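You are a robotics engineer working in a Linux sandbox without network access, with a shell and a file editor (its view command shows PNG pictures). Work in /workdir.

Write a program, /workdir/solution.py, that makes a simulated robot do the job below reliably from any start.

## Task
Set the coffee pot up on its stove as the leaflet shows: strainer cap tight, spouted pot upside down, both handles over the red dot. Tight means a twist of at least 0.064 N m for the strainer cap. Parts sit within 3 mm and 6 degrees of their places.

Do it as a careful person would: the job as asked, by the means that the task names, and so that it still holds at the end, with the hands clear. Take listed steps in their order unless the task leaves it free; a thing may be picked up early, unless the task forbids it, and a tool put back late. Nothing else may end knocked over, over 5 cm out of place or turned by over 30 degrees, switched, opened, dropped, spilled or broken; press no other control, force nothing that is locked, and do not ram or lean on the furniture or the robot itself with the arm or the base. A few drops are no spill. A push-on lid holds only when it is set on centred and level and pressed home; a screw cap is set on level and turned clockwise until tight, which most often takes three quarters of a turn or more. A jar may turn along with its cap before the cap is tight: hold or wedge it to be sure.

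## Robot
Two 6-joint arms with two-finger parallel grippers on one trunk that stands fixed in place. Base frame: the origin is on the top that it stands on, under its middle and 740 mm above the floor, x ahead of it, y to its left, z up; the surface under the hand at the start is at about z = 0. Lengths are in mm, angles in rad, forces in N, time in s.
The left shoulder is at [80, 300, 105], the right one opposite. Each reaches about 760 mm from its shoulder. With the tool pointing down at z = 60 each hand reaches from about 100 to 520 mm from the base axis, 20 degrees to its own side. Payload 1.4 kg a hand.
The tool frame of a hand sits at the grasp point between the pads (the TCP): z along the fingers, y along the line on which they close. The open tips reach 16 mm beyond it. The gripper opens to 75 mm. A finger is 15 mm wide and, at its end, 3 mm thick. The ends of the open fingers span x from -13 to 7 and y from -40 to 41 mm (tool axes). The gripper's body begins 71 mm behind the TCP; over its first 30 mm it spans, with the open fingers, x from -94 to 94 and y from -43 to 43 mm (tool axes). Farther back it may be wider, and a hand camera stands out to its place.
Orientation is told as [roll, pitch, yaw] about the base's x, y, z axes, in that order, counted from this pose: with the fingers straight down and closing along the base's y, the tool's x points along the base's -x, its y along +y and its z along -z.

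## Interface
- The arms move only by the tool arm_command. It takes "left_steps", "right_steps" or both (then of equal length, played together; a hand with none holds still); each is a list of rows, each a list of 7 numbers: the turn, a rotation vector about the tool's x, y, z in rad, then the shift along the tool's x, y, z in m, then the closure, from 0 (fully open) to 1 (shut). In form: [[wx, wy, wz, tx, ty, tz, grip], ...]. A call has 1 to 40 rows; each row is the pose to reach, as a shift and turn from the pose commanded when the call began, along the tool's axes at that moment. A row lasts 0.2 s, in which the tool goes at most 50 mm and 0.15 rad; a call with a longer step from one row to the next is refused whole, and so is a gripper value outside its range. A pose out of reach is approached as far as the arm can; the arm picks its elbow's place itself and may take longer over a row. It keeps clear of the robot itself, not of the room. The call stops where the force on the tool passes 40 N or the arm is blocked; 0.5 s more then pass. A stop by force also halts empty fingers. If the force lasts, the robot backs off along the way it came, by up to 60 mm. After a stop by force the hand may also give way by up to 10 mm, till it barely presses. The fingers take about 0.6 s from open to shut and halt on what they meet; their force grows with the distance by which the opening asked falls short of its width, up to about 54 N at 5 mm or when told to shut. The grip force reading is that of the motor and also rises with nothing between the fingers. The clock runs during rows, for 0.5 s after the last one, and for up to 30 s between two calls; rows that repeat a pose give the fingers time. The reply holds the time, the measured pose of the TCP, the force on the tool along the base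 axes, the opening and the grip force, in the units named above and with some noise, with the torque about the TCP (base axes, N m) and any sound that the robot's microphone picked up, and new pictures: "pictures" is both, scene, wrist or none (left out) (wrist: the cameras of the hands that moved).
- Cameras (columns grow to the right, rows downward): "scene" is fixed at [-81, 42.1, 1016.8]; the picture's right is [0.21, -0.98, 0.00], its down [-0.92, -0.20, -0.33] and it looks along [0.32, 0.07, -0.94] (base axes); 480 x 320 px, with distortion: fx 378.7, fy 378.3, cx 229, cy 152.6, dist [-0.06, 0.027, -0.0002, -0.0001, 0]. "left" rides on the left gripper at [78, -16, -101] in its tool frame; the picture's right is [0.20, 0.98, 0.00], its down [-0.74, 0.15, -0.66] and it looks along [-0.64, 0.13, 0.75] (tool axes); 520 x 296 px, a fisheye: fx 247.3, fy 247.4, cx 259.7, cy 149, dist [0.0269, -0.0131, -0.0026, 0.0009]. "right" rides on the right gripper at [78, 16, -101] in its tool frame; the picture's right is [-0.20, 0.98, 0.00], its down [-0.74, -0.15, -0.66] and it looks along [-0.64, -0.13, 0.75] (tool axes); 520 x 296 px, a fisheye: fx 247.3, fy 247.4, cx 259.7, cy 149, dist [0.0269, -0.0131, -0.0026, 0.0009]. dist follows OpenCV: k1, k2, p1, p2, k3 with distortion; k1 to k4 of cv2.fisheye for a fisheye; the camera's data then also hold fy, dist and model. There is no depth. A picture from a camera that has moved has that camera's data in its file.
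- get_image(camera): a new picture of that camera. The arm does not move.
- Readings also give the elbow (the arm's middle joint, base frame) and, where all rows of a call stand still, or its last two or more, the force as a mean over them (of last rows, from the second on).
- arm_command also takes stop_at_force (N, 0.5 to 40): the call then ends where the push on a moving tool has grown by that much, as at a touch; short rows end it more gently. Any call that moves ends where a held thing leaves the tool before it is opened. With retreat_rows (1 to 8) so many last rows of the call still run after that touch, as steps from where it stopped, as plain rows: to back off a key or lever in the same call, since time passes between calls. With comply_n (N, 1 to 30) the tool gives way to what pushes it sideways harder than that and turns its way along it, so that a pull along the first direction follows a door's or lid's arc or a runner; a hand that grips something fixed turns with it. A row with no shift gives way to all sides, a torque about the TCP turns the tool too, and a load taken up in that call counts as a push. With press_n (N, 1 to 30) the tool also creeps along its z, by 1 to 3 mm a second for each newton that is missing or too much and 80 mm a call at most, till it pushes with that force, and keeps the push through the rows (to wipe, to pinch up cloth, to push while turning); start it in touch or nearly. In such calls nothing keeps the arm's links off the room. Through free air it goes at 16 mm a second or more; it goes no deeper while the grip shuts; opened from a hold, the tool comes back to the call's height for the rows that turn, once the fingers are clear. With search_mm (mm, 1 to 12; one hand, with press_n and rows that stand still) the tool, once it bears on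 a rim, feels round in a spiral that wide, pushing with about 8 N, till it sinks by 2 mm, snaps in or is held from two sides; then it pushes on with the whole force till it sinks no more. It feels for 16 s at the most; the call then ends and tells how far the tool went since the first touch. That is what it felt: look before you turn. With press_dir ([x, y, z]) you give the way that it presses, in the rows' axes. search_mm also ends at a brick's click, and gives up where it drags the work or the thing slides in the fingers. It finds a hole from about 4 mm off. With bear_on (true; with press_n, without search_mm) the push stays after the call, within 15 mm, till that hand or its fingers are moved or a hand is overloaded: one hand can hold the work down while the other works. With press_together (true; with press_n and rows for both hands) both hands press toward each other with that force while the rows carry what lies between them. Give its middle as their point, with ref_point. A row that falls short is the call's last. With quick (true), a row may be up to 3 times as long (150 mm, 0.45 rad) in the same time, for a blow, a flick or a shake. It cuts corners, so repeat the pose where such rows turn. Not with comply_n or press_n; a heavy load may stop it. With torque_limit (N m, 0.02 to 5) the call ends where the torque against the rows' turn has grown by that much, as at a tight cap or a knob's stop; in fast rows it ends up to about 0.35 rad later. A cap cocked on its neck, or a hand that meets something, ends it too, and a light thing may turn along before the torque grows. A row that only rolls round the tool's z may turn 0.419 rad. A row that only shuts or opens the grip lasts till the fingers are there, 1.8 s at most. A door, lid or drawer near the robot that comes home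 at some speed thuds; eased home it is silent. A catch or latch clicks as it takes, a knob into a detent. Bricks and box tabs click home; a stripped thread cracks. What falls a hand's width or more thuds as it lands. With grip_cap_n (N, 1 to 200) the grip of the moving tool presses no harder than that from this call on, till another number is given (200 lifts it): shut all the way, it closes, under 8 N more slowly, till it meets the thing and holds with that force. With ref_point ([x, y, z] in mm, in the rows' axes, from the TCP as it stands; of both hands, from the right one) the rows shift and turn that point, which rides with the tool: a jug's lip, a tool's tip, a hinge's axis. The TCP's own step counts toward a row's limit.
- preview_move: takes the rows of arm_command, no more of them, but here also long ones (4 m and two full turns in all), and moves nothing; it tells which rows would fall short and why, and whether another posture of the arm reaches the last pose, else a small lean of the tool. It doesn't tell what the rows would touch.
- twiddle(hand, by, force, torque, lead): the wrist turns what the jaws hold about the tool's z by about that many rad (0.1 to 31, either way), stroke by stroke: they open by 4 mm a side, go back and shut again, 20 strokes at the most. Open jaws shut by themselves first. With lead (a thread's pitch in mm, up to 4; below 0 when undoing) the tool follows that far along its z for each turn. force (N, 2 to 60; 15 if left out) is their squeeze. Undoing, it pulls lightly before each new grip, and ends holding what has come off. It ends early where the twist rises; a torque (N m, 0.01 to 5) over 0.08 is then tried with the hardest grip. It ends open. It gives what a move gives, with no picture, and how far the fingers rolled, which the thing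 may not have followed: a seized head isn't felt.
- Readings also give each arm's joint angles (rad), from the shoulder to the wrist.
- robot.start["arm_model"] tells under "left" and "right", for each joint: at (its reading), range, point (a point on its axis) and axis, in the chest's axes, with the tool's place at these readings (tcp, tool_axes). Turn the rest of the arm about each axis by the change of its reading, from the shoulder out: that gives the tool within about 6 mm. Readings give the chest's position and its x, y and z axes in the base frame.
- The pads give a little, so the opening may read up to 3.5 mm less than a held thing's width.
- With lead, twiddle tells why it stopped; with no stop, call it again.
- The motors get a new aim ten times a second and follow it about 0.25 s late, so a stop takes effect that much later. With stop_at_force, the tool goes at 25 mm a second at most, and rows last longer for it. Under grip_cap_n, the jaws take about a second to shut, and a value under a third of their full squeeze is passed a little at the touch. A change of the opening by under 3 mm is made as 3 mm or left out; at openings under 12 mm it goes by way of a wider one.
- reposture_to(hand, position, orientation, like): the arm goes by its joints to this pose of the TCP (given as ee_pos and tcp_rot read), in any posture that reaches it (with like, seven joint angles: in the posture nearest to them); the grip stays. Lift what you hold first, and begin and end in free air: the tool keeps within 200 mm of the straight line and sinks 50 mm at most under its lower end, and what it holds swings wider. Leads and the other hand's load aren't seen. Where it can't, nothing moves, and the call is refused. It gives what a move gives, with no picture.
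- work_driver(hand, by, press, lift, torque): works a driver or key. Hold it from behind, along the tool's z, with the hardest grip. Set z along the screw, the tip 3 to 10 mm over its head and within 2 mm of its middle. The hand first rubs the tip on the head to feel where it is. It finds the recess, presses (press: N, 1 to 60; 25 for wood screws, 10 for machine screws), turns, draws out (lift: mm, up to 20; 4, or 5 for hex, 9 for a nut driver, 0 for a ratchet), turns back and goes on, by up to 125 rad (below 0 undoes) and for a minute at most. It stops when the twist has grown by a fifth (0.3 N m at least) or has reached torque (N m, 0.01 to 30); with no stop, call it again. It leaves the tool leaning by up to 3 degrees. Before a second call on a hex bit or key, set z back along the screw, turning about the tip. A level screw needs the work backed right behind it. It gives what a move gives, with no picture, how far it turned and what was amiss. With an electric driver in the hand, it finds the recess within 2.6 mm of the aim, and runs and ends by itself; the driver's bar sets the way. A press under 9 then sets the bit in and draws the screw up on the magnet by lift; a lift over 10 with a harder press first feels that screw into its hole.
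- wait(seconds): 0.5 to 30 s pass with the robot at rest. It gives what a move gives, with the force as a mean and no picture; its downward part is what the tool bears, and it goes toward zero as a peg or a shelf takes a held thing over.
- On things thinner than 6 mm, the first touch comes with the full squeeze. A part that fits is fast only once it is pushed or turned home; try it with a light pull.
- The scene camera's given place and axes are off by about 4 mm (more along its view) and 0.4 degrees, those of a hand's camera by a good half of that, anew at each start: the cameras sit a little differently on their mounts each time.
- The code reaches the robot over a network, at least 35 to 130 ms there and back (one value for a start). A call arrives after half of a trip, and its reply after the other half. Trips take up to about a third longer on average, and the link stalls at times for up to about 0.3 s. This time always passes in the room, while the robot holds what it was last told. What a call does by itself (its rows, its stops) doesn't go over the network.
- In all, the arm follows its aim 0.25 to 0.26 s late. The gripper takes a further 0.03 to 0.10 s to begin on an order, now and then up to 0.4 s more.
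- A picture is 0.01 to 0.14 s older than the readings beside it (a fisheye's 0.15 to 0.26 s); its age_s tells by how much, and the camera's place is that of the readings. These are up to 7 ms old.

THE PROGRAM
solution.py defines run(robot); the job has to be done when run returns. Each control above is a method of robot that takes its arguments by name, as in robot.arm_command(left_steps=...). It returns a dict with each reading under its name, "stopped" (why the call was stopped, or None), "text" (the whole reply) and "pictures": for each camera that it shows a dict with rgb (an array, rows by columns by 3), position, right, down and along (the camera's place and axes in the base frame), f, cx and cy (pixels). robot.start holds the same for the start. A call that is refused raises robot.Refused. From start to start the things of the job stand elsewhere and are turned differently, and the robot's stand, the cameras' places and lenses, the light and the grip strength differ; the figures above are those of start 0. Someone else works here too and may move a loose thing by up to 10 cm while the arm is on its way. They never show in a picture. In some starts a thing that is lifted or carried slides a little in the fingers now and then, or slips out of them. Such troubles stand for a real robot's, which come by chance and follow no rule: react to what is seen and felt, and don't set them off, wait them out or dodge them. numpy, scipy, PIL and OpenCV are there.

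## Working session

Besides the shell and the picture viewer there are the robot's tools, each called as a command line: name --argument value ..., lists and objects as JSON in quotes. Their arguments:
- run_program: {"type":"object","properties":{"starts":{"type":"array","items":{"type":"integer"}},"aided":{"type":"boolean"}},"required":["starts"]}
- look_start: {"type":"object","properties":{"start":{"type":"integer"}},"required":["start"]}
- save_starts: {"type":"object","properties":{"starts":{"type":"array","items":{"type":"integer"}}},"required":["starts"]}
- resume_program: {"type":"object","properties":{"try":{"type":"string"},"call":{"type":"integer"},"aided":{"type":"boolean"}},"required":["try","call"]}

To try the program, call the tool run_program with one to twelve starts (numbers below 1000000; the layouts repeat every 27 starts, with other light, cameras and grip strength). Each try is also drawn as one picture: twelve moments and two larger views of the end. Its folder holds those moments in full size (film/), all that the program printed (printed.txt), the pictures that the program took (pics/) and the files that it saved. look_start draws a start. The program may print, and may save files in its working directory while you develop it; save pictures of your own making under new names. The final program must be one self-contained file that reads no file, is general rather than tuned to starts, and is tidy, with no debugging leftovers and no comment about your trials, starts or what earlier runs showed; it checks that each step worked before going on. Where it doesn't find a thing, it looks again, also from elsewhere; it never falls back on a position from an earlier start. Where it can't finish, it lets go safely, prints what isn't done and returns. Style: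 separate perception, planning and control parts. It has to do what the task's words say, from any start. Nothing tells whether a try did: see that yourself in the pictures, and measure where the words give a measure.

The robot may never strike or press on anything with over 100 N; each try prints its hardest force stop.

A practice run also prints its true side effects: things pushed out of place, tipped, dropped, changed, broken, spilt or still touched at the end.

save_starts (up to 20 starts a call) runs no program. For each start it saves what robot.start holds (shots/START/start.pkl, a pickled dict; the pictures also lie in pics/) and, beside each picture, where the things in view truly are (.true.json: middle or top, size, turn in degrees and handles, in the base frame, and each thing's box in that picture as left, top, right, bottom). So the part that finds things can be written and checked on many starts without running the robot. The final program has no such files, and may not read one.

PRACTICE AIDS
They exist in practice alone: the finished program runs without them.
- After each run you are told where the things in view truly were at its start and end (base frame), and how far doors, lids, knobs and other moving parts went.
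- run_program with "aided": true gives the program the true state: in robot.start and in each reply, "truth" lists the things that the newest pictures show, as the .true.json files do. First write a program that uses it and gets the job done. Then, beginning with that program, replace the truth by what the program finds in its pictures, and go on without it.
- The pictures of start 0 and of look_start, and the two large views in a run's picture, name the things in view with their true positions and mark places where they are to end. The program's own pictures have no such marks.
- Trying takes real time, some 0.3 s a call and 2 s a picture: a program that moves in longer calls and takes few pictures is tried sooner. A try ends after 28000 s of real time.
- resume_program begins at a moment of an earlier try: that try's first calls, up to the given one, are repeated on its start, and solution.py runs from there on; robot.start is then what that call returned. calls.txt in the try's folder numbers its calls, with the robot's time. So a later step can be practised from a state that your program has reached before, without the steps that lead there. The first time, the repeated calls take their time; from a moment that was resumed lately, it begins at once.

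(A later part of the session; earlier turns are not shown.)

```bash
cd /workdir && cat src/3_perception.py src/4_tracking.py
```

```text
# ======================================================================================
# Perception: pictures
# ======================================================================================

def ramp(values, start, end):
    return np.clip((values - start) / (end - start), 0, 1)


def sample(image, pixels, outside=0.0):
    pixels = np.asarray(pixels, np.float32)
    rows = pixels.reshape(len(pixels), -1, 2)
    return cv2.remap(image, rows[..., 0], rows[..., 1], cv2.INTER_LINEAR,
                     borderValue=outside).reshape(pixels.shape[:-1])


class Picture:
    """A picture with its lens, balanced on the colour of the table."""

    def __init__(self, data, usual_wood=None):
        axes = np.array([data["right"], data["down"], data["along"]], float).T
        self.pose = pose(data["position"], Rotation.from_matrix(axes).as_matrix())
        self.focal = np.array([data["f"], data.get("fy", data["f"])])
        self.centre = np.array([data["cx"], data["cy"]])
        self.distortion = np.array(data.get("dist", np.zeros(5)), float)
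        self.is_fisheye = data.get("model") == "fisheye"
        rgb = np.asarray(data["rgb"], np.float32) + 4
        self.wood = self.table_colour(rgb, usual_wood)
        self.balanced = rgb / self.wood
        red, green, blue = np.moveaxis(self.balanced * np.float32([165, 135, 95]), -1, 0)
        self.channels = [(red + 2 * green + blue) / 4, red - blue, red - green, blue.copy()]
        self.usable = np.ones(rgb.shape[:2], np.float32)
        if self.is_fisheye:
            rows, columns = np.indices(rgb.shape[:2])
            self.usable[np.hypot(columns - self.centre[0], rows - self.centre[1]) > 250] = 0

    @staticmethod
    def table_colour(rgb, usual):
        red, green, blue = np.moveaxis(rgb, -1, 0)
        tint, hue = (red - blue) / (red + blue), (green - blue) / np.maximum(red - blue, 1)
        wood = (tint > 0.13) & (tint < 0.45) & (hue > 0.48) & (hue < 0.9) & (green > 70)
        if wood.mean() < 0.05:
            return np.float32([169, 139, 99]) if usual is None else usual
        return np.median(rgb[wood], axis=0)

    def pixels(self, points):
        """Where points, given in the camera's frame, show; far outside where they cannot."""
        x, y, z = np.moveaxis(points, -1, 0)
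        k = self.distortion
        if self.is_fisheye:
            radius = np.hypot(x, y) + 1e-9
            angle = np.arctan2(radius, z)
            square = angle ** 2
            scale = angle * (1 + square * (k[0] + square * (k[1] + square * (k[2] + square * k[3])))) / radius
            flat, is_seen = np.stack([x * scale, y * scale], -1), angle < 1.4
        else:
            x, y = x / np.maximum(z, 1), y / np.maximum(z, 1)
            square = x * x + y * y
            scale = 1 + square * (k[0] + square * (k[1] + square * k[4]))
            flat = np.stack([x * scale + 2 * k[2] * x * y + k[3] * (square + 2 * x * x),
                             y * scale + 2 * k[3] * x * y + k[2] * (square + 2 * y * y)], -1)
            is_seen = square < 2.2
        return np.where(is_seen[..., None], flat * self.focal + self.centre, -999.0)

    def project(self, points):
        return self.pixels(carry(inverse(self.pose), points))

    def mask_hull(self, points, grow=0):
        """Marks the hull of points, given in the camera's frame, as of no use."""
        pixels = self.pixels(points)
        pixels = pixels[pixels[:, 0] > -900]
        if len(pixels) > 2:
            hull = cv2.convexHull(np.round(pixels).astype(np.int32))
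            cv2.fillConvexPoly(self.usable, hull, 0)
            if grow:
                cv2.polylines(self.usable, [hull], True, 0, 2 * grow)

    def mask_balls(self, balls):
        for *centre, radius in balls:
            centre = carry(inverse(self.pose), centre)
            if centre[2] > 1.5 * radius:
                self.mask_hull(centre + ring(radius, 0, 10))

    def mask_solids(self, solids):
        for solid in solids:
            self.mask_hull(carry(inverse(self.pose), solid.outline()))

    def mask_fingers(self, tool_in_camera, opening):
        for side, k in itertools.product((-1, 1), range(len(FINGER_PROFILE) - 1)):
            corners = [(x, side * (opening / 2 + y), z) for z, back, front, thick in FINGER_PROFILE[k:k + 2]
                       for x in (back, front) for y in (0, thick)]
            self.mask_hull(carry(tool_in_camera, corners), grow=4)
        self.mask_hull(carry(tool_in_camera, lattice((-98, 10), range(-70, 71, 20), (-66, -90))))

    def materials(self):
        """For each material, from -1 to 1 how well a pixel agrees with it; 0 where hidden."""
        red, green, blue = np.moveaxis(np.log(cv2.GaussianBlur(self.balanced, (0, 0), 0.5)), -1, 0)
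        light, cold = green, blue - red
        reddish = red - green + 0.35 * cold
        metal = ramp(cold, 0.2, 0.4)
        brown = ramp(reddish, 0.02, 0.06) * ramp(light, -0.1, -0.35) * ramp(cold, 0.48, 0.36)
        black = ramp(light, -0.35, -0.75)
        brass = ramp(cold, -0.05, -0.28) * ramp(reddish, 0.1, 0.03)
        chances = {
            "metal": metal, "thin metal": ramp(cold, 0.04, 0.2), "bright metal": metal * ramp(light, -0.55, -0.25),
            "brown": brown, "black": black, "brass": brass, "red": ramp(reddish, 0.12, 0.24),
            "wood": ramp(cold, 0.32, 0.14) * (1 - black) * ramp(reddish, 0.09, 0.05) * (1 - 0.5 * brass)}
        return {name: ((2 * chance - 1) * self.usable).astype(np.float32)
                for name, chance in chances.items()}


# ======================================================================================
# Perception: finding things by their colours
# ======================================================================================

Find = namedtuple("Find", "score x y yaw")


def find(picture, materials, patches, area, step, turns, strictness=0.5, count=1):
    """The best places on the table, within (x0, y0, x1, y1), for a set of coloured patches."""
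    margin = int(max(norm(points[:, :2]).max() for _, points in patches) / step) + 2
    xs, ys = np.arange(area[0], area[2], step), np.arange(area[1], area[3], step)
    grid = np.stack(np.meshgrid(area[0] + step * np.arange(-margin, len(xs) + margin),
                                area[1] + step * np.arange(-margin, len(ys) + margin), [0.0],
                                indexing="ij"), -1)[:, :, 0]
    layers = {(material, z): sample(materials[material], picture.project(grid + (0, 0, z)))
              for material, points in patches for z in set(points[:, 2])}
    best, best_yaw = np.full((len(xs), len(ys)), -1.0), np.zeros((len(xs), len(ys)))
    for yaw in np.arange(turns) * 2 * pi / turns:
        agreements = []
        for material, points in patches:
            cells = np.round(carry(upright(yaw=yaw), points) / step).astype(int) + margin
            agreements.append(sum(layers[material, z][i:i + len(xs), j:j + len(ys)]
                                  for (i, j, _), z in zip(cells, points[:, 2])) / len(points))
        score = (1 - strictness) * np.mean(agreements, 0) + strictness * np.min(agreements, 0)
        best_yaw[score > best] = yaw
        best = np.maximum(best, score)
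    best = cv2.GaussianBlur(best, (0, 0), 0.7)
    finds = []
    for _ in range(count):
        i, j = np.unravel_index(best.argmax(), best.shape)
        finds.append(Find(float(best[i, j]), xs[i], ys[j], best_yaw[i, j]))
        best[np.hypot(*np.meshgrid(xs - xs[i], ys - ys[j], indexing="ij")) < 45] = -1
    return finds


# ======================================================================================
# Perception: fitting a thing's edges in a close picture
# ======================================================================================

# pose: the thing in the camera's frame. information, pull: the normal equations of a twist
# from that pose. support: the share of the edges that was found. surprise: the squared
# distance from the guess, in standard deviations.
Fit = namedtuple("Fit", "pose information pull support count surprise")


class Outline:
    """The points on a thing's edges that can be seen from an eye, in the thing's frame."""

    def __init__(self, edges, eye):
        parts = []
        for group, edge in enumerate(edges):
            points, outward = edge.points, edge.outward
            if edge.side == "rod":
                outward = unit(np.cross(edge.tangent, eye - points)) * outward.sum(1)[:, None]
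                points = points + outward
            view = unit(eye - points)
            facing = (view * unit(outward)).sum(1)
            is_seen = {"far": facing < -0.02, "near": facing > 0.05}.get(edge.side, facing < 2)
            is_seen &= (view[:, 2] > 0.1) | (edge.side == "rod")
            labels = np.tile([group, edge.channel, edge.sign], (len(points), 1))
            parts.append(np.hstack([points, outward, edge.tangent, labels])[is_seen])
        self.rows = np.vstack(parts)

    def keep(self, which):
        self.rows = self.rows[which]

    @property
    def points(self):
        return self.rows[:, :3]

    @property
    def groups(self):
        return self.rows[:, 9].astype(int)

    def trace(self, picture, in_camera):
        """The points' pixels, their normals, and how a twist moves them along these."""
        points = carry(in_camera, self.points)
        pixels = picture.pixels(points)
        slopes = np.stack([picture.pixels(points + 0.1 * axis) - pixels for axis in in_camera[:3, :3].T], -1) * 10
        along = unit(np.einsum("nij,nj->ni", slopes, self.rows[:, 6:9]))
        normals = along[:, ::-1] * (1, -1)
        normals *= np.sign(np.einsum("ni,nij,nj->n", normals, slopes, self.rows[:, 3:6]))[:, None]
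        shifts = np.einsum("ni,nij->nj", normals, slopes)
        return pixels, normals, np.hstack([shifts, np.cross(self.points, shifts)])

    def steps(self, picture, pixels, normals, reach):
        """Offsets along the normals, and at each the step in the picture that the edge should make."""
        offsets = np.arange(-reach - 3, reach + 3.1, 0.5)
        spots = (pixels[:, None, None] + offsets[:, None, None] * normals[:, None, None]
                 + np.array([[-1], [0], [1]]) * (normals[:, ::-1] * (1, -1))[:, None, None])
        profiles = np.zeros(spots.shape[:2])
        for channel in set(self.rows[:, 10]):
            which = self.rows[:, 10] == channel
            profiles[which] = sample(picture.channels[int(channel)], spots[which]).mean(-1)
        steps = 2 * gaussian_filter1d(profiles, 1.4, axis=1, order=1) * self.rows[:, 11:]
        return offsets[6:-6], (steps * (sample(picture.usable, spots[:, :, 1]) > 0.99))[:, 6:-6]


def best_twist(offsets, steps, slopes, spread):
    """Searches, by ever closer random draws, for the twist that lays the most points on edges."""
    random = np.random.default_rng(0)
    merit = np.clip(steps / 9, 0, 1)
    root = np.linalg.cholesky(spread + 1e-10 * np.eye(6))
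    slopes = slopes @ root
    draws = np.vstack([np.zeros(6), 1.3 * random.normal(size=(2500, 6))])
    for blur in (3, 2, 1.5, 1, 0.5):
        cells = np.round((slopes @ draws.T - offsets[0]) * 2).astype(int).clip(-1, len(offsets))
        table = np.pad(gaussian_filter1d(merit, blur, axis=1), ((0, 0), (0, 1)))
        scores = np.take_along_axis(table, cells, 1).sum(0) - 0.25 * (draws ** 2).sum(1)
        best = draws[np.argsort(-scores)[:25]]
        jitter = random.multivariate_normal(np.zeros(6), 0.4 * np.cov(best.T) + 1e-4 * np.eye(6), 500)
        draws = np.vstack([best, np.repeat(best, 20, 0) + jitter])
    return root @ draws[0]


def nearest_edges(offsets, steps):
    """For each point the offset of the best step near it, and whether there is one."""
    rows = np.arange(len(steps))
    inner = steps[:, 1:-1]
    is_peak = (inner >= steps[:, :-2]) & (inner > steps[:, 2:]) & (inner > 3.5)
    peak = np.argmax(is_peak * inner * np.exp(-0.5 * (offsets[1:-1] / 1.2) ** 2), 1)
    before, top, after = (steps[rows, peak + k] for k in range(3))
    fine = 0.25 * (before - after) / np.minimum(before - 2 * top + after, -1e-6)
    return np.where(is_peak[rows, peak], offsets[peak + 1] + fine, 9.0), is_peak[rows, peak]


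def fit_edges(picture, outline, guess, spread):
    """Fits an outline, from a guess of its pose in the camera with a covariance."""
    pixels, normals, slopes = outline.trace(picture, guess)
    doubt = np.sqrt(np.einsum("ni,ij,nj->n", slopes, spread, slopes).max())
    fitted = guess
    if doubt > 0.5:
        reach = int(min(3.5 * doubt + 2, 20))
        fitted = guess @ from_twist(best_twist(*outline.steps(picture, pixels, normals, reach), slopes, spread))
    biases = np.eye(outline.groups.max() + 1)[outline.groups]
    for tolerance in (1.5, 1.0, 0.6, 0.45, 0.45):
        pixels, normals, slopes = outline.trace(picture, fitted)
        misses, is_found = nearest_edges(*outline.steps(picture, pixels, normals, 3))
        weights = is_found / (1 + (misses / tolerance) ** 2) / 0.6 ** 2
        columns = np.hstack([slopes, 0.2 * biases, 0.1 * normals])
        normal = (columns.T * weights) @ np.column_stack([columns, misses])
        side = np.linalg.solve(normal[6:, 6:-1] + np.eye(len(normal) - 6), normal[6:])
        reduced = normal[:6] - normal[:6, 6:-1] @ side
        information, pull = reduced[:, :6], reduced[:, -1]
        moved = to_twist(inverse(guess) @ fitted)
        twist = np.linalg.solve(np.eye(6) + spread @ information, spread @ pull - moved)
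        fitted, pull = fitted @ from_twist(twist), pull - information @ twist
    moved = to_twist(inverse(guess) @ fitted)
    surprise = moved @ np.linalg.solve(spread + 1e-10 * np.eye(6), moved)
    is_shown = sample(picture.usable, pixels) > 0.99
    support = (np.abs(misses[is_shown]) < 0.8).sum() / max(is_shown.sum(), 10)
    return Fit(fitted, information, pull, support, int(is_shown.sum()), surprise)


# ======================================================================================
# Perception: the estimate of where everything truly is
# ======================================================================================

def spread_of(across, up, tilt, yaw):
    return np.array([across, across, up, tilt, tilt, yaw])


JOINT_PLAY = np.array([0.002, 0.002, 0.002, 0.004, 0.004, 0.004])
ARM_ERRORS = {
    "base": spread_of(4, 3, 0.012, 0.012), "camera": np.array([2, 2, 2, 0.004, 0.004, 0.004]),
    "offset": np.array([0.03, 0.03, 0.03, 0.05, 0.05, 0.05]), "play": JOINT_PLAY,
    "gain": np.full(6, 0.003), "sag": np.array([0, 0.004, 0.004, 0.01, 0.01, 0.01])}


def gravity_torques(tool, points, axes):
    """Roughly what the arm's own weight puts on each joint, in N m."""
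    centres = np.array([(points[1] + points[2]) / 2, (points[2] + points[3]) / 2, points[3], points[4],
                        0.6 * points[5] + 0.4 * tool[:3, 3]])
    weights = np.array([0.01, 0.009, 0.004, 0.004, 0.008])
    beyond = np.triu(np.ones((6, 5)), -1) * weights
    levers = beyond @ centres - beyond.sum(1)[:, None] * points
    return levers[:, 0] * axes[:, 1] - levers[:, 1] * axes[:, 0]


class World:
    """A Kalman filter over the arms' errors and the things' poses.

    Each thing is kept in the frame of its parent: the table (None), a hand or another thing.
    """

    def __init__(self):
        names = [(hand, kind) for hand in HANDS for kind in ARM_ERRORS] + list(THINGS)
        self.slot = {name: slice(6 * k, 6 * k + 6) for k, name in enumerate(names)}
        self.covariance = np.zeros((6 * len(names), 6 * len(names)))
        self.joints, self.parent, self.value = {}, {}, {}
        for hand, kind in names[:-len(THINGS)]:
            self.value[hand, kind] = np.zeros(6)
            self.loosen((hand, kind), ARM_ERRORS[kind])
        for hand in HANDS:
            self.parent[hand, "base"], self.value[hand, "base"] = None, pose(FOOT[hand])
            self.parent[hand, "camera"], self.value[hand, "camera"] = hand, CAMERA_IN_TOOL[hand]

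    # --- reading the estimate

    def things(self):
        return [name for name in THINGS if name in self.parent]

    def held_by(self, hand):
        return next((name for name in self.things() if self.parent[name] == hand), None)

    def joint_terms(self, hand, q):
        return {"offset": 1.0, "play": 1.0, "gain": q - (0, 0.3, 1.3, 1.2, pi / 2, 0),
                "sag": gravity_torques(*arm_chain(hand, q))}

    def joint_error(self, hand, q):
        return sum(term * self.value[hand, kind] for kind, term in self.joint_terms(hand, q).items())

    def tool_at(self, hand, q):
        """The true pose of the tool at these joint readings."""
        return self.value[hand, "base"] @ pose(-FOOT[hand]) @ tool_pose(hand, q + self.joint_error(hand, q))

    def joints_at(self, hand, tool):
        """The joint readings at which the tool truly has this pose; None beyond reach."""
        true = joints_for(hand, pose(FOOT[hand]) @ inverse(self.value[hand, "base"]) @ tool)
        if true is None:
            return None
        return true - self.joint_error(hand, true - self.value[hand, "offset"])

    def pose_of(self, name):
        if name is None:
            return np.eye(4)
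        if name in HANDS:
            return self.tool_at(name, self.joints[name])
        return self.pose_of(self.parent[name]) @ self.value[name]

    def slopes_of(self, name):
        """How the errors of the estimate twist a frame, in its own axes."""
        if name is None:
            return np.zeros((6, len(self.covariance)))
        if name in HANDS:
            q = self.joints[name]
            true = q + self.joint_error(name, q)
            tool = tool_pose(name, true)
            slopes = adjoint(inverse(tool) @ pose(FOOT[name])) @ self.slopes_of((name, "base"))
            by_joint = np.kron(np.eye(2), tool[:3, :3].T) @ jacobian(name, true)
            for kind, term in self.joint_terms(name, q).items():
                slopes[:, self.slot[name, kind]] = by_joint * term
            return slopes
        slopes = adjoint(inverse(self.value[name])) @ self.slopes_of(self.parent[name])
        slopes[:, self.slot[name]] += np.eye(6)
        return slopes

    def relative(self, name, seen_from):
        """The pose of one frame in another, with its slopes."""
        between = inverse(self.pose_of(seen_from)) @ self.pose_of(name)
        return between, self.slopes_of(name) - adjoint(inverse(between)) @ self.slopes_of(seen_from)

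    def doubt(self, name, seen_from):
        slopes = self.relative(name, seen_from)[1]
        return slopes @ self.covariance @ slopes.T

    # --- changing it

    def loosen(self, name, spread):
        self.covariance[self.slot[name], self.slot[name]] += np.diag(np.square(spread))

    def put(self, name, parent, local, spread):
        """Forgets what was known of a thing's pose and starts anew."""
        self.parent[name], self.value[name] = parent, local
        self.covariance[self.slot[name]] = self.covariance[:, self.slot[name]] = 0
        self.loosen(name, spread)

    def hand_over(self, name, parent):
        """From now on the thing moves with another parent."""
        local, slopes = self.relative(name, parent)
        change = np.eye(len(self.covariance))
        change[self.slot[name]] = slopes
        self.covariance = change @ self.covariance @ change.T
        self.parent[name], self.value[name] = parent, local

    def move_joints(self, hand, q):
        """Takes in new readings. The play in a joint is renewed as it turns."""
        kept = np.exp(-np.abs(q - self.joints.get(hand, q)) / 0.15)
        slot = self.slot[hand, "play"]
        self.joints[hand] = q
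        self.value[hand, "play"] = self.value[hand, "play"] * kept
        self.covariance[slot] *= kept[:, None]
        self.covariance[:, slot] *= kept
        self.loosen((hand, "play"), JOINT_PLAY * np.sqrt(1 - kept ** 2))

    def correct(self, name, seen_from, measured, information, pull=np.zeros(6)):
        """Takes in a measurement of one frame's pose in another."""
        total = np.zeros(len(self.covariance))
        for _ in range(3):
            between, slopes = self.relative(name, seen_from)
            miss = to_twist(inverse(between) @ measured) + slopes @ total
            shared = self.covariance @ slopes.T
            gain = shared @ np.linalg.inv(np.eye(6) + information @ slopes @ shared)
            change = gain @ (information @ miss + pull) - total
            total += change
            for key, value in self.value.items():
                step = change[self.slot[key]]
                self.value[key] = value @ from_twist(step) if value.ndim == 2 else value + step
        self.covariance -= gain @ information @ shared.T
        self.covariance = (self.covariance + self.covariance.T) / 2
```

```bash
cd /workdir && cat src/5_eyes.py src/6_planning.py
```

```text
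# ======================================================================================
# Perception: from pictures to the estimate
# ======================================================================================

CANS = ("boiler", "pot")
TABLE_AREA = (-200, -860, 760, 860)
SEARCH_ORDER = {"stove": 0.48, "burner": 0.28, "boiler": 0.45, "pot": 0.45, "basket": 0.4, "cap": 0.38}
ON_TABLE = spread_of(1, 0.05, 0.0005, 0.02)
ANYWHERE_ON_TABLE = spread_of(60, 0.05, 0.0005, 0.6)


class Eyes:
    """Keeps the estimate up to date from pictures."""

    def __init__(self, world):
        self.world = world
        self.opening = dict.fromkeys(HANDS, FULL_OPENING)
        self.wood = {}
        self.leaflet = None
        self.mistakes = []

    @property
    def fixtures(self):
        beside = [] if self.leaflet is None else [solid.placed(self.leaflet) for solid in LEAFLET_SOLIDS + [WALL]]
        return MAST + ARM_STANDS + beside

    def balls_of(self, hand):
        return arm_balls(hand, self.world.joints[hand], finger_balls(self.opening[hand]), self.world.pose_of(hand))

    def solids_of(self, name):
        frame = self.world.pose_of(name)
        return [solid.placed(frame) for solid in THINGS[name].solids]

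    def prepare(self, camera, data):
        """The picture, with what the robot and the fixtures hide marked in it."""
        picture = Picture(data, self.wood.get(camera))
        self.wood[camera] = picture.wood
        if camera in HANDS:
            self.world.move_joints(camera, joints_for(camera, picture.pose @ inverse(CAMERA_IN_TOOL[camera])))
            picture.pose = self.world.pose_of((camera, "camera"))
            picture.mask_fingers(inverse(self.world.value[camera, "camera"]), self.opening[camera])
        else:
            for hand in HANDS:
                picture.mask_balls(self.balls_of(hand))
            picture.mask_solids(MAST + ARM_STANDS)
        return picture

    def find_leaflet(self, picture):
        found = find(picture, picture.materials(), LEAFLET_PATCHES, (-500, -1000, 1000, 1000), 12, 90, 0.2)[0]
        if found.score > 0.2:
            self.leaflet = upright(found.x, found.y, 0, found.yaw)

    def scan(self, picture, doubt):
        """Searches the whole table for the things that are not known yet."""
        if self.leaflet is not None:
            picture.mask_solids([solid.placed(self.leaflet) for solid in LEAFLET_SOLIDS])
        materials, fixtures = picture.materials(), SolidSet(self.fixtures)
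        for name in [name for name in SEARCH_ORDER if name not in self.world.things()]:
            kinds = CANS if name in CANS else [name]
            finds = [found for kind in kinds for found in find(
                picture, materials, THINGS[kind].patches, TABLE_AREA, 4, 48 if THINGS[kind].has_yaw else 1, count=5)]
            for found in sorted(finds, reverse=True):
                place = upright(found.x, found.y, 0, found.yaw)
                is_mistake = any(other in kinds and norm(spot - place[:2, 3]) < 30 for other, spot in self.mistakes)
                if (found.score > SEARCH_ORDER[name] and not is_mistake and not self.is_taken(place, name)
                        and fixtures.distances(np.array([[found.x, found.y, 15]])).min() > 10):
                    self.world.put(name, None, place, spread_of(doubt, 0.05, 0.0005, 0.12))
                    break

    def forget(self, name):
        self.mistakes.append((name, self.world.pose_of(name)[:2, 3]))
        del self.world.parent[name]

    def unevenness(self, picture, name):
        """How mottled a can's top is: the boiler is open there, the pot shows its flat bottom."""
        points = np.vstack([ring(radius, 60, radius) for radius in range(3, 25, 3)])
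        pixels = picture.project(carry(self.world.pose_of(name), points))
        is_shown = sample(picture.usable, pixels) > 0.99
        light = np.log(sample(cv2.GaussianBlur(picture.channels[BLUE], (0, 0), 1), pixels, 1.0))[is_shown]
        x, y, _ = points[is_shown].T
        terms = np.column_stack([x ** 0, x, y, x * x, x * y, y * y])
        return np.abs(light - terms @ np.linalg.lstsq(terms, light, rcond=None)[0]).mean()

    def outline_of(self, name, picture, in_camera):
        """The thing's edges that nothing hides."""
        eye = inverse(in_camera)[:3, 3]
        outline = Outline(THINGS[name].edges, eye)
        points = carry(picture.pose @ in_camera, outline.points)
        is_hidden = sample(picture.usable, picture.project(points)) < 0.5 if len(points) else np.zeros(0, bool)
        for solid in THINGS[name].solids:
            is_hidden |= solid.hides(outline.points, eye, -1.5)
        for other in set(self.world.things()) - {name}:
            for solid in self.solids_of(other):
                is_hidden |= solid.hides(points, picture.pose[:3, 3], 0.5)
        outline.keep(~is_hidden)
        return outline

    def fit(self, name, picture, guess, spread):
        outline = self.outline_of(name, picture, guess)
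        if len(outline.points) < 12 or norm(guess[:3, 3]) > 450:
            return None
        return fit_edges(picture, outline, guess, spread)

    def follow(self, hand, picture, name):
        """Fits a thing about where it is expected. None if it is not in view, else whether it is there."""
        camera = (hand, "camera")
        picture.pose = self.world.pose_of(camera)
        fit = self.fit(name, picture, self.world.relative(name, camera)[0], self.world.doubt(name, camera))
        if fit is None:
            return None
        is_there = fit.support > 0.5 and fit.surprise < 40
        if is_there:
            self.world.correct(name, camera, fit.pose, fit.information, fit.pull)
        return is_there

    def seek(self, hand, picture, name, reach=130):
        """Searches the table round a thing's last place for it, and fits it there."""
        world, camera, thing = self.world, (hand, "camera"), THINGS[name]
        picture.pose = world.pose_of(camera)
        x, y = world.pose_of(name)[:2, 3]
        for found in find(picture, picture.materials(), thing.patches, (x - reach, y - reach, x + reach, y + reach),
                          3, 60 if thing.has_yaw else 1, count=3):
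            place = upright(found.x, found.y, 0, found.yaw if thing.has_yaw else yaw_of(world.pose_of(name)))
            if found.score < 0.2 or self.is_taken(place, name):
                continue
            guess = inverse(picture.pose) @ place
            fit = self.fit(name, picture, guess, self.spread_after_find(name, camera, guess))
            if fit and fit.support > 0.55:
                miss = to_twist(inverse(world.relative(name, camera)[0]) @ fit.pose)
                expected = world.doubt(name, camera) + np.diag(spread_of(0.5, 2, 0.03, 0.03) ** 2)
                if miss @ np.linalg.solve(expected, miss) > 16:
                    world.put(name, None, place, ANYWHERE_ON_TABLE)
                world.correct(name, camera, fit.pose, fit.information, fit.pull)
                return True
        return False

    def is_taken(self, place, name):
        """Whether another thing is known to be there."""
        solids = [solid for other in self.world.things() if other != name and self.world.parent[other] is None
                  for solid in self.solids_of(other)]
        return bool(solids) and SolidSet(solids).distances(carry(place, [(0, 0, 10)])).min() < 12

    def spread_after_find(self, name, camera, guess):
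        """What stays in doubt once it is known where in the picture a thing shows."""
        top = pose((0, 0, THINGS[name].patches[0][1][0, 2]))
        ray = inverse(guess @ top)[:3, 3]
        across = (np.eye(3) - np.outer(unit(ray), unit(ray))) @ adjoint(inverse(top))[:3]
        information = across.T @ across / 3 ** 2 + np.diag([0, 0, 0, 0, 0, 1 / 0.08 ** 2])
        spread = self.world.doubt(name, camera) + np.diag(ANYWHERE_ON_TABLE ** 2)
        return np.linalg.solve(np.eye(6) + spread @ information, spread)


# ======================================================================================
# Planning
# ======================================================================================

JOINT_MARGIN = 0.04
ROUTE_MARGIN = 12.0
LEANS = (-0.15, 0.0, 0.12, 0.25, 0.38, 0.52, 0.68, 0.85)
TURNS = np.arange(36) * 2 * pi / 36

# hold: the tool's pose in the part's frame. goal: where the part goes.
Transfer = namedtuple("Transfer", "merit hand hold goal")


def stance(position, yaw, lean, bank=0.0):
    """A pose of the tool. With lean, the camera's side is lower and the fingers point ahead."""
    return pose(position, rot_z(yaw) @ rot_y(-lean) @ rot_x(bank) @ DOWN)


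def to_polar(hand, tool):
    """Swing, radius, height, yaw from the radius, lean and bank, round the arm's foot."""
    x, y, z = tool[:3, 3] - FOOT[hand]
    axes, swing = tool[:3, :3] @ DOWN, atan2(y, x)
    return np.array([swing, hypot(x, y), z, wrap(atan2(axes[1, 0], axes[0, 0]) - swing),
                     asin(axes[2, 0]), atan2(axes[2, 1], axes[2, 2])])


def from_polar(hand, polar):
    swing, radius, z, yaw, lean, bank = polar
    return stance(FOOT[hand] + (radius * cos(swing), radius * sin(swing), z), swing + yaw, lean, bank)


def backed_off(tool, distance):
    return tool @ pose((0, 0, -distance))


def straight_line(start, end, step=6.0):
    """Poses from one to another, without the first."""
    twist = to_twist(inverse(start) @ end)
    count = int(max(norm(twist[:3]), 150 * norm(twist[3:])) / step) + 1
    return [start @ from_twist(twist * k / count) for k in range(1, count + 1)]


def hold_on(name, turn, lean):
    """The tool's pose in the frame of a part that it holds."""
    part = PARTS[name]
    height = part.tip_height + part.depth * cos(lean) + 5.5 * abs(sin(lean))
    return stance((0, 0, height), turn, lean) @ pose((-1, 0, part.depth - 15.5))


class Space:
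    """What one arm, with what it holds, has to keep clear of."""

    def __init__(self, eyes, hand, opening=None, without=()):
        world = self.world = eyes.world
        self.hand = hand
        self.fingers = finger_balls(eyes.opening[hand] if opening is None else opening)
        held = world.held_by(hand)
        self.load = np.zeros((0, 3)) if held is None or held in without else np.vstack(
            [solid.placed(world.value[held]).outline() for solid in THINGS[held].solids])
        things = [solid for name in world.things() if name != held and name not in without
                  for solid in eyes.solids_of(name)]
        self.solids = SolidSet(things + eyes.fixtures)
        self.berths = np.array([0] * len(things) + [12] * len(eyes.fixtures))[:, None]
        self.other_arm = None

    def mind_other_arm(self, eyes):
        self.other_arm = eyes.balls_of(other_hand(self.hand))
        return self

    def joints(self, tool, margin=JOINT_MARGIN):
        q = self.world.joints_at(self.hand, tool)
        return q if q is not None and (q > JOINT_LOW + margin).all() and (q < JOINT_HIGH - margin).all() else None

    def clearance(self, tool, extra=None, over_table=True):
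        """The least gap at a pose of the tool, in mm; far below zero if the arm cannot get there."""
        q = self.joints(tool)
        if q is None:
            return -1000.0
        balls = arm_balls(self.hand, q, self.fingers, tool)
        balls = np.vstack([balls, np.column_stack([carry(tool, self.load), np.zeros(len(self.load))])])
        links, moving, hand = balls[:7], balls[2:], balls[13:]
        gaps = [(self.solids.distances(moving[:, :3]) - self.berths - moving[:, 3]).min(),
                ball_gap(links, hand) - 10]
        if over_table:
            gaps.append((hand[:, 2] - hand[:, 3]).min())
        if extra is not None:
            gaps.append((extra.distances(hand[:, :3]) - hand[:, 3]).min())
        if self.other_arm is not None:
            gaps.append(ball_gap(moving, self.other_arm) - 20)
        return min(gaps)

    def lowest_point(self, tool):
        return carry(tool, np.vstack([self.load, self.fingers[:, :3]]))[:, 2].min()

    def leg(self, start, end, margins):
        """The poses between two polar ones, or None if they come nearer to something than the margins."""
        scale = np.array([(start[1] + end[1]) / 2, 1, 1, 110, 150, 150])
        length = norm((end - start) * scale)
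        count = int(length / 12) + 1
        tools = [from_polar(self.hand, start + (end - start) * k / count) for k in range(1, count + 1)]
        for k in sorted(range(count - 1), key=lambda k: k % 4):
            gone = length * (k + 1) / count
            if self.clearance(tools[k]) < min(margins[0] + gone / 6, margins[1] + (length - gone) / 6, margins[2]):
                return None
        return tools

    def drawn_in(self, polar):
        """The polar pose, drawn toward the arm's foot until it is in reach."""
        for radius in np.arange(polar[1], min(polar[1], 150) - 1, -15):
            candidate = np.concatenate([polar[:1], [radius], polar[2:]])
            if self.joints(from_polar(self.hand, candidate), 2 * JOINT_MARGIN) is not None:
                return candidate
        return polar

    def detours(self, start, end):
        """Lists of poses to go by: over the loose things first, then lower, higher and at random."""
        hang = max(polar[2] - self.lowest_point(from_polar(self.hand, polar)) for polar in (start, end))
        is_near = norm(from_polar(self.hand, start)[:3, 3] - from_polar(self.hand, end)[:3, 3]) < 70
        if is_near or min(start[2], end[2]) - hang > 80:
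            yield []
        for floor in (85, 110, 150, 60, 200, 30):
            yield [self.drawn_in(np.concatenate([polar[:2], [max(polar[2], floor + hang)], polar[3:]]))
                   for polar in (start, end)]
        yield []
        random = np.random.default_rng(0)
        loose = 0 if len(self.load) else 0.3
        for _ in range(250):
            vias = [start + (end - start) * share + random.normal(size=6) * (0.15, 60, 0, 0.4, loose, 0)
                    for share in sorted(random.uniform(-0.1, 1.1, random.integers(1, 4)))]
            for via in vias:
                via[1], via[2] = max(via[1], 130), random.uniform(30, 230) + hang
            yield [self.drawn_in(via) for via in vias]

    def route(self, start, end, margin=ROUTE_MARGIN):
        """Poses of the tool that lead from one pose to another, keeping a held part level."""
        ends = [to_polar(self.hand, start), to_polar(self.hand, end)]
        first, last = (min(max(self.clearance(tool), 0) - 1, margin) for tool in (start, end))
        for vias in self.detours(*ends):
            if any(self.clearance(from_polar(self.hand, via)) < min(first, last) for via in vias):
                continue
            stops, tools = [ends[0], *vias, ends[1]], []
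            for k in range(len(stops) - 1):
                leg = self.leg(stops[k], stops[k + 1], (first if k < 2 else margin,
                                                        last if k >= len(stops) - 3 else margin, margin))
                if leg is None:
                    break
                tools += leg
            else:
                return tools
        raise Trouble(f"the {self.hand} arm finds no clear way")


def other_hand(hand):
    return HANDS[hand == HANDS[0]]


def ball_gap(some, others):
    return (norm(some[:, None, :3] - others[:, :3]) - some[:, None, 3] - others[:, 3]).min()


def views_of(space, point, margin):
    """Poses from which the hand's camera sees a point from above, each with its yaw from the radius."""
    swing = to_polar(space.hand, pose(point))[0]
    views = []
    for turn, lean in itertools.product(np.arange(-4, 5) * 0.4, (0.0, 0.2, 0.4, 0.6, 0.75)):
        for distance in (105, 140, 190, 250):
            tool = stance(point, swing + turn, lean) @ pose((0.3 * distance, 0, -distance))
            if tool[2, 3] > 100 and space.joints(tool, 0.1) is not None and space.clearance(tool) > margin:
                views.append((distance / 100 + 2 * lean, turn, tool))
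                break
    return views


def best_view(space, point, margin, turn=0.0):
    views = views_of(space, point, margin)
    return min(views, key=lambda view: view[0] + abs(view[1] - turn))[2] if views else None


class TransferPlanner:
    """Chooses the hand and the hold with which a part goes from its place to another."""

    HOVER, LIFT = 75.0, 25.0

    def __init__(self, eyes, name):
        self.world, self.name, self.part = eyes.world, name, PARTS[name]
        self.wide = {hand: Space(eyes, hand, FULL_OPENING, [name]) for hand in HANDS}
        self.narrow = {hand: Space(eyes, hand, self.part.width + 4, [name]) for hand in HANDS}
        self.holds = self.own_holds()

    def own_holds(self):
        """The holds that leave the part's handle and spout free, with a merit each."""
        solids = THINGS[self.name].solids
        holds = {}
        for k, lean in itertools.product(range(len(TURNS)), LEANS):
            hold = hold_on(self.name, TURNS[k], lean)
            gap = 20.0
            if THINGS[self.name].has_yaw:
                balls = np.vstack([finger_balls(self.part.width), palm_balls("left"), palm_balls("right")])
                gap = (SolidSet(solids[1:]).distances(carry(hold, balls[:, :3])) - balls[:, 3]).min()
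            if gap > 7:
                holds[k, lean] = min(gap, 16) / 2 - 12 * abs(lean - self.part.lean)
        return holds

    def merit_of(self, space, tools, least, enough):
        """Grows with the room round the hand and to the joints' ends; None if there is too little."""
        joints = [space.joints(tool, 2 * JOINT_MARGIN) for tool in tools]
        if any(q is None for q in joints):
            return None
        gap = min(space.clearance(tool, over_table=False) for tool in tools)
        palm = carry(tools[0], palm_balls(space.hand)[:, :3])[:, 2] - palm_balls(space.hand)[:, 3]
        slack = min(min((q - JOINT_LOW).min(), (JOINT_HIGH - q).min()) for q in joints)
        if gap < least or palm.min() < 8:
            return None
        return 8 * (min(gap, enough) - least) / (enough - least) + 20 * min(slack, 0.25)

    def on_table(self, hand, tool):
        return self.merit_of(self.wide[hand], [tool, backed_off(tool, self.HOVER), raised(tool, self.LIFT)], 4, 20)

    def on_stove(self, hand, tool):
        least, enough = (-6, 3) if self.name == "burner" else (-3, 1)
        return self.merit_of(self.narrow[hand], [raised(tool, 2), raised(tool, self.part.entry + 14)], least, enough)

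    def options(self, place, judge):
        """The merit of each hand and hold with the part at a place."""
        merits = {(hand, k, lean): judge(hand, place @ hold_on(self.name, TURNS[k], lean))
                  for hand in HANDS if norm(place[:2, 3] - FOOT[hand][:2]) < 680 for k, lean in self.holds}
        return {key: merit + self.holds[key[1:]] / 2 for key, merit in merits.items() if merit is not None}

    def best(self, picks, drops, goal):
        """The best transfer that both ends allow. A round part may arrive turned."""
        best = None
        for (hand, k, lean), merit in picks.items():
            for j in [k] if THINGS[self.name].has_yaw else range(len(TURNS)):
                if (hand, j, lean) in drops and (best is None or merit + drops[hand, j, lean] > best.merit):
                    best = Transfer(merit + drops[hand, j, lean], hand, hold_on(self.name, TURNS[k], lean),
                                    goal @ upright(yaw=TURNS[j] - TURNS[k]))
        return best

    def plan(self, goal, free_spots):
        """A transfer to the goal or, if no hand can do that in one go, to a spot on the way."""
        picks, drops = self.options(self.world.pose_of(self.name), self.on_table), self.options(goal, self.on_stove)
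        direct = self.best(picks, drops, goal)
        if direct is not None and direct.merit > 14:
            return direct, True
        best = (direct.merit + 6, direct, True) if direct else (-np.inf, None, False)
        for spot in free_spots():
            at_spot = {(hand, k, lean): self.on_table(hand, spot @ hold_on(self.name, TURNS[k], lean))
                       for hand, lean in {key[::2] for key in (*picks, *drops)} for k in range(len(TURNS))}
            for turn in range(0, len(TURNS), 2 if THINGS[self.name].has_yaw else len(TURNS)):
                there = {(hand, (k - turn) % len(TURNS), lean): merit
                         for (hand, k, lean), merit in at_spot.items() if merit is not None}
                first, second = self.best(picks, there, spot @ upright(yaw=TURNS[turn])), self.best(there, drops, goal)
                if first and second and min(first.merit, second.merit) > best[0]:
                    best = (min(first.merit, second.merit), first, False)
            if best[0] > 22:
                break
        if best[1] is None:
            raise Trouble(f"no hand can bring the {self.name} to the stove")
        return best[1:]
```

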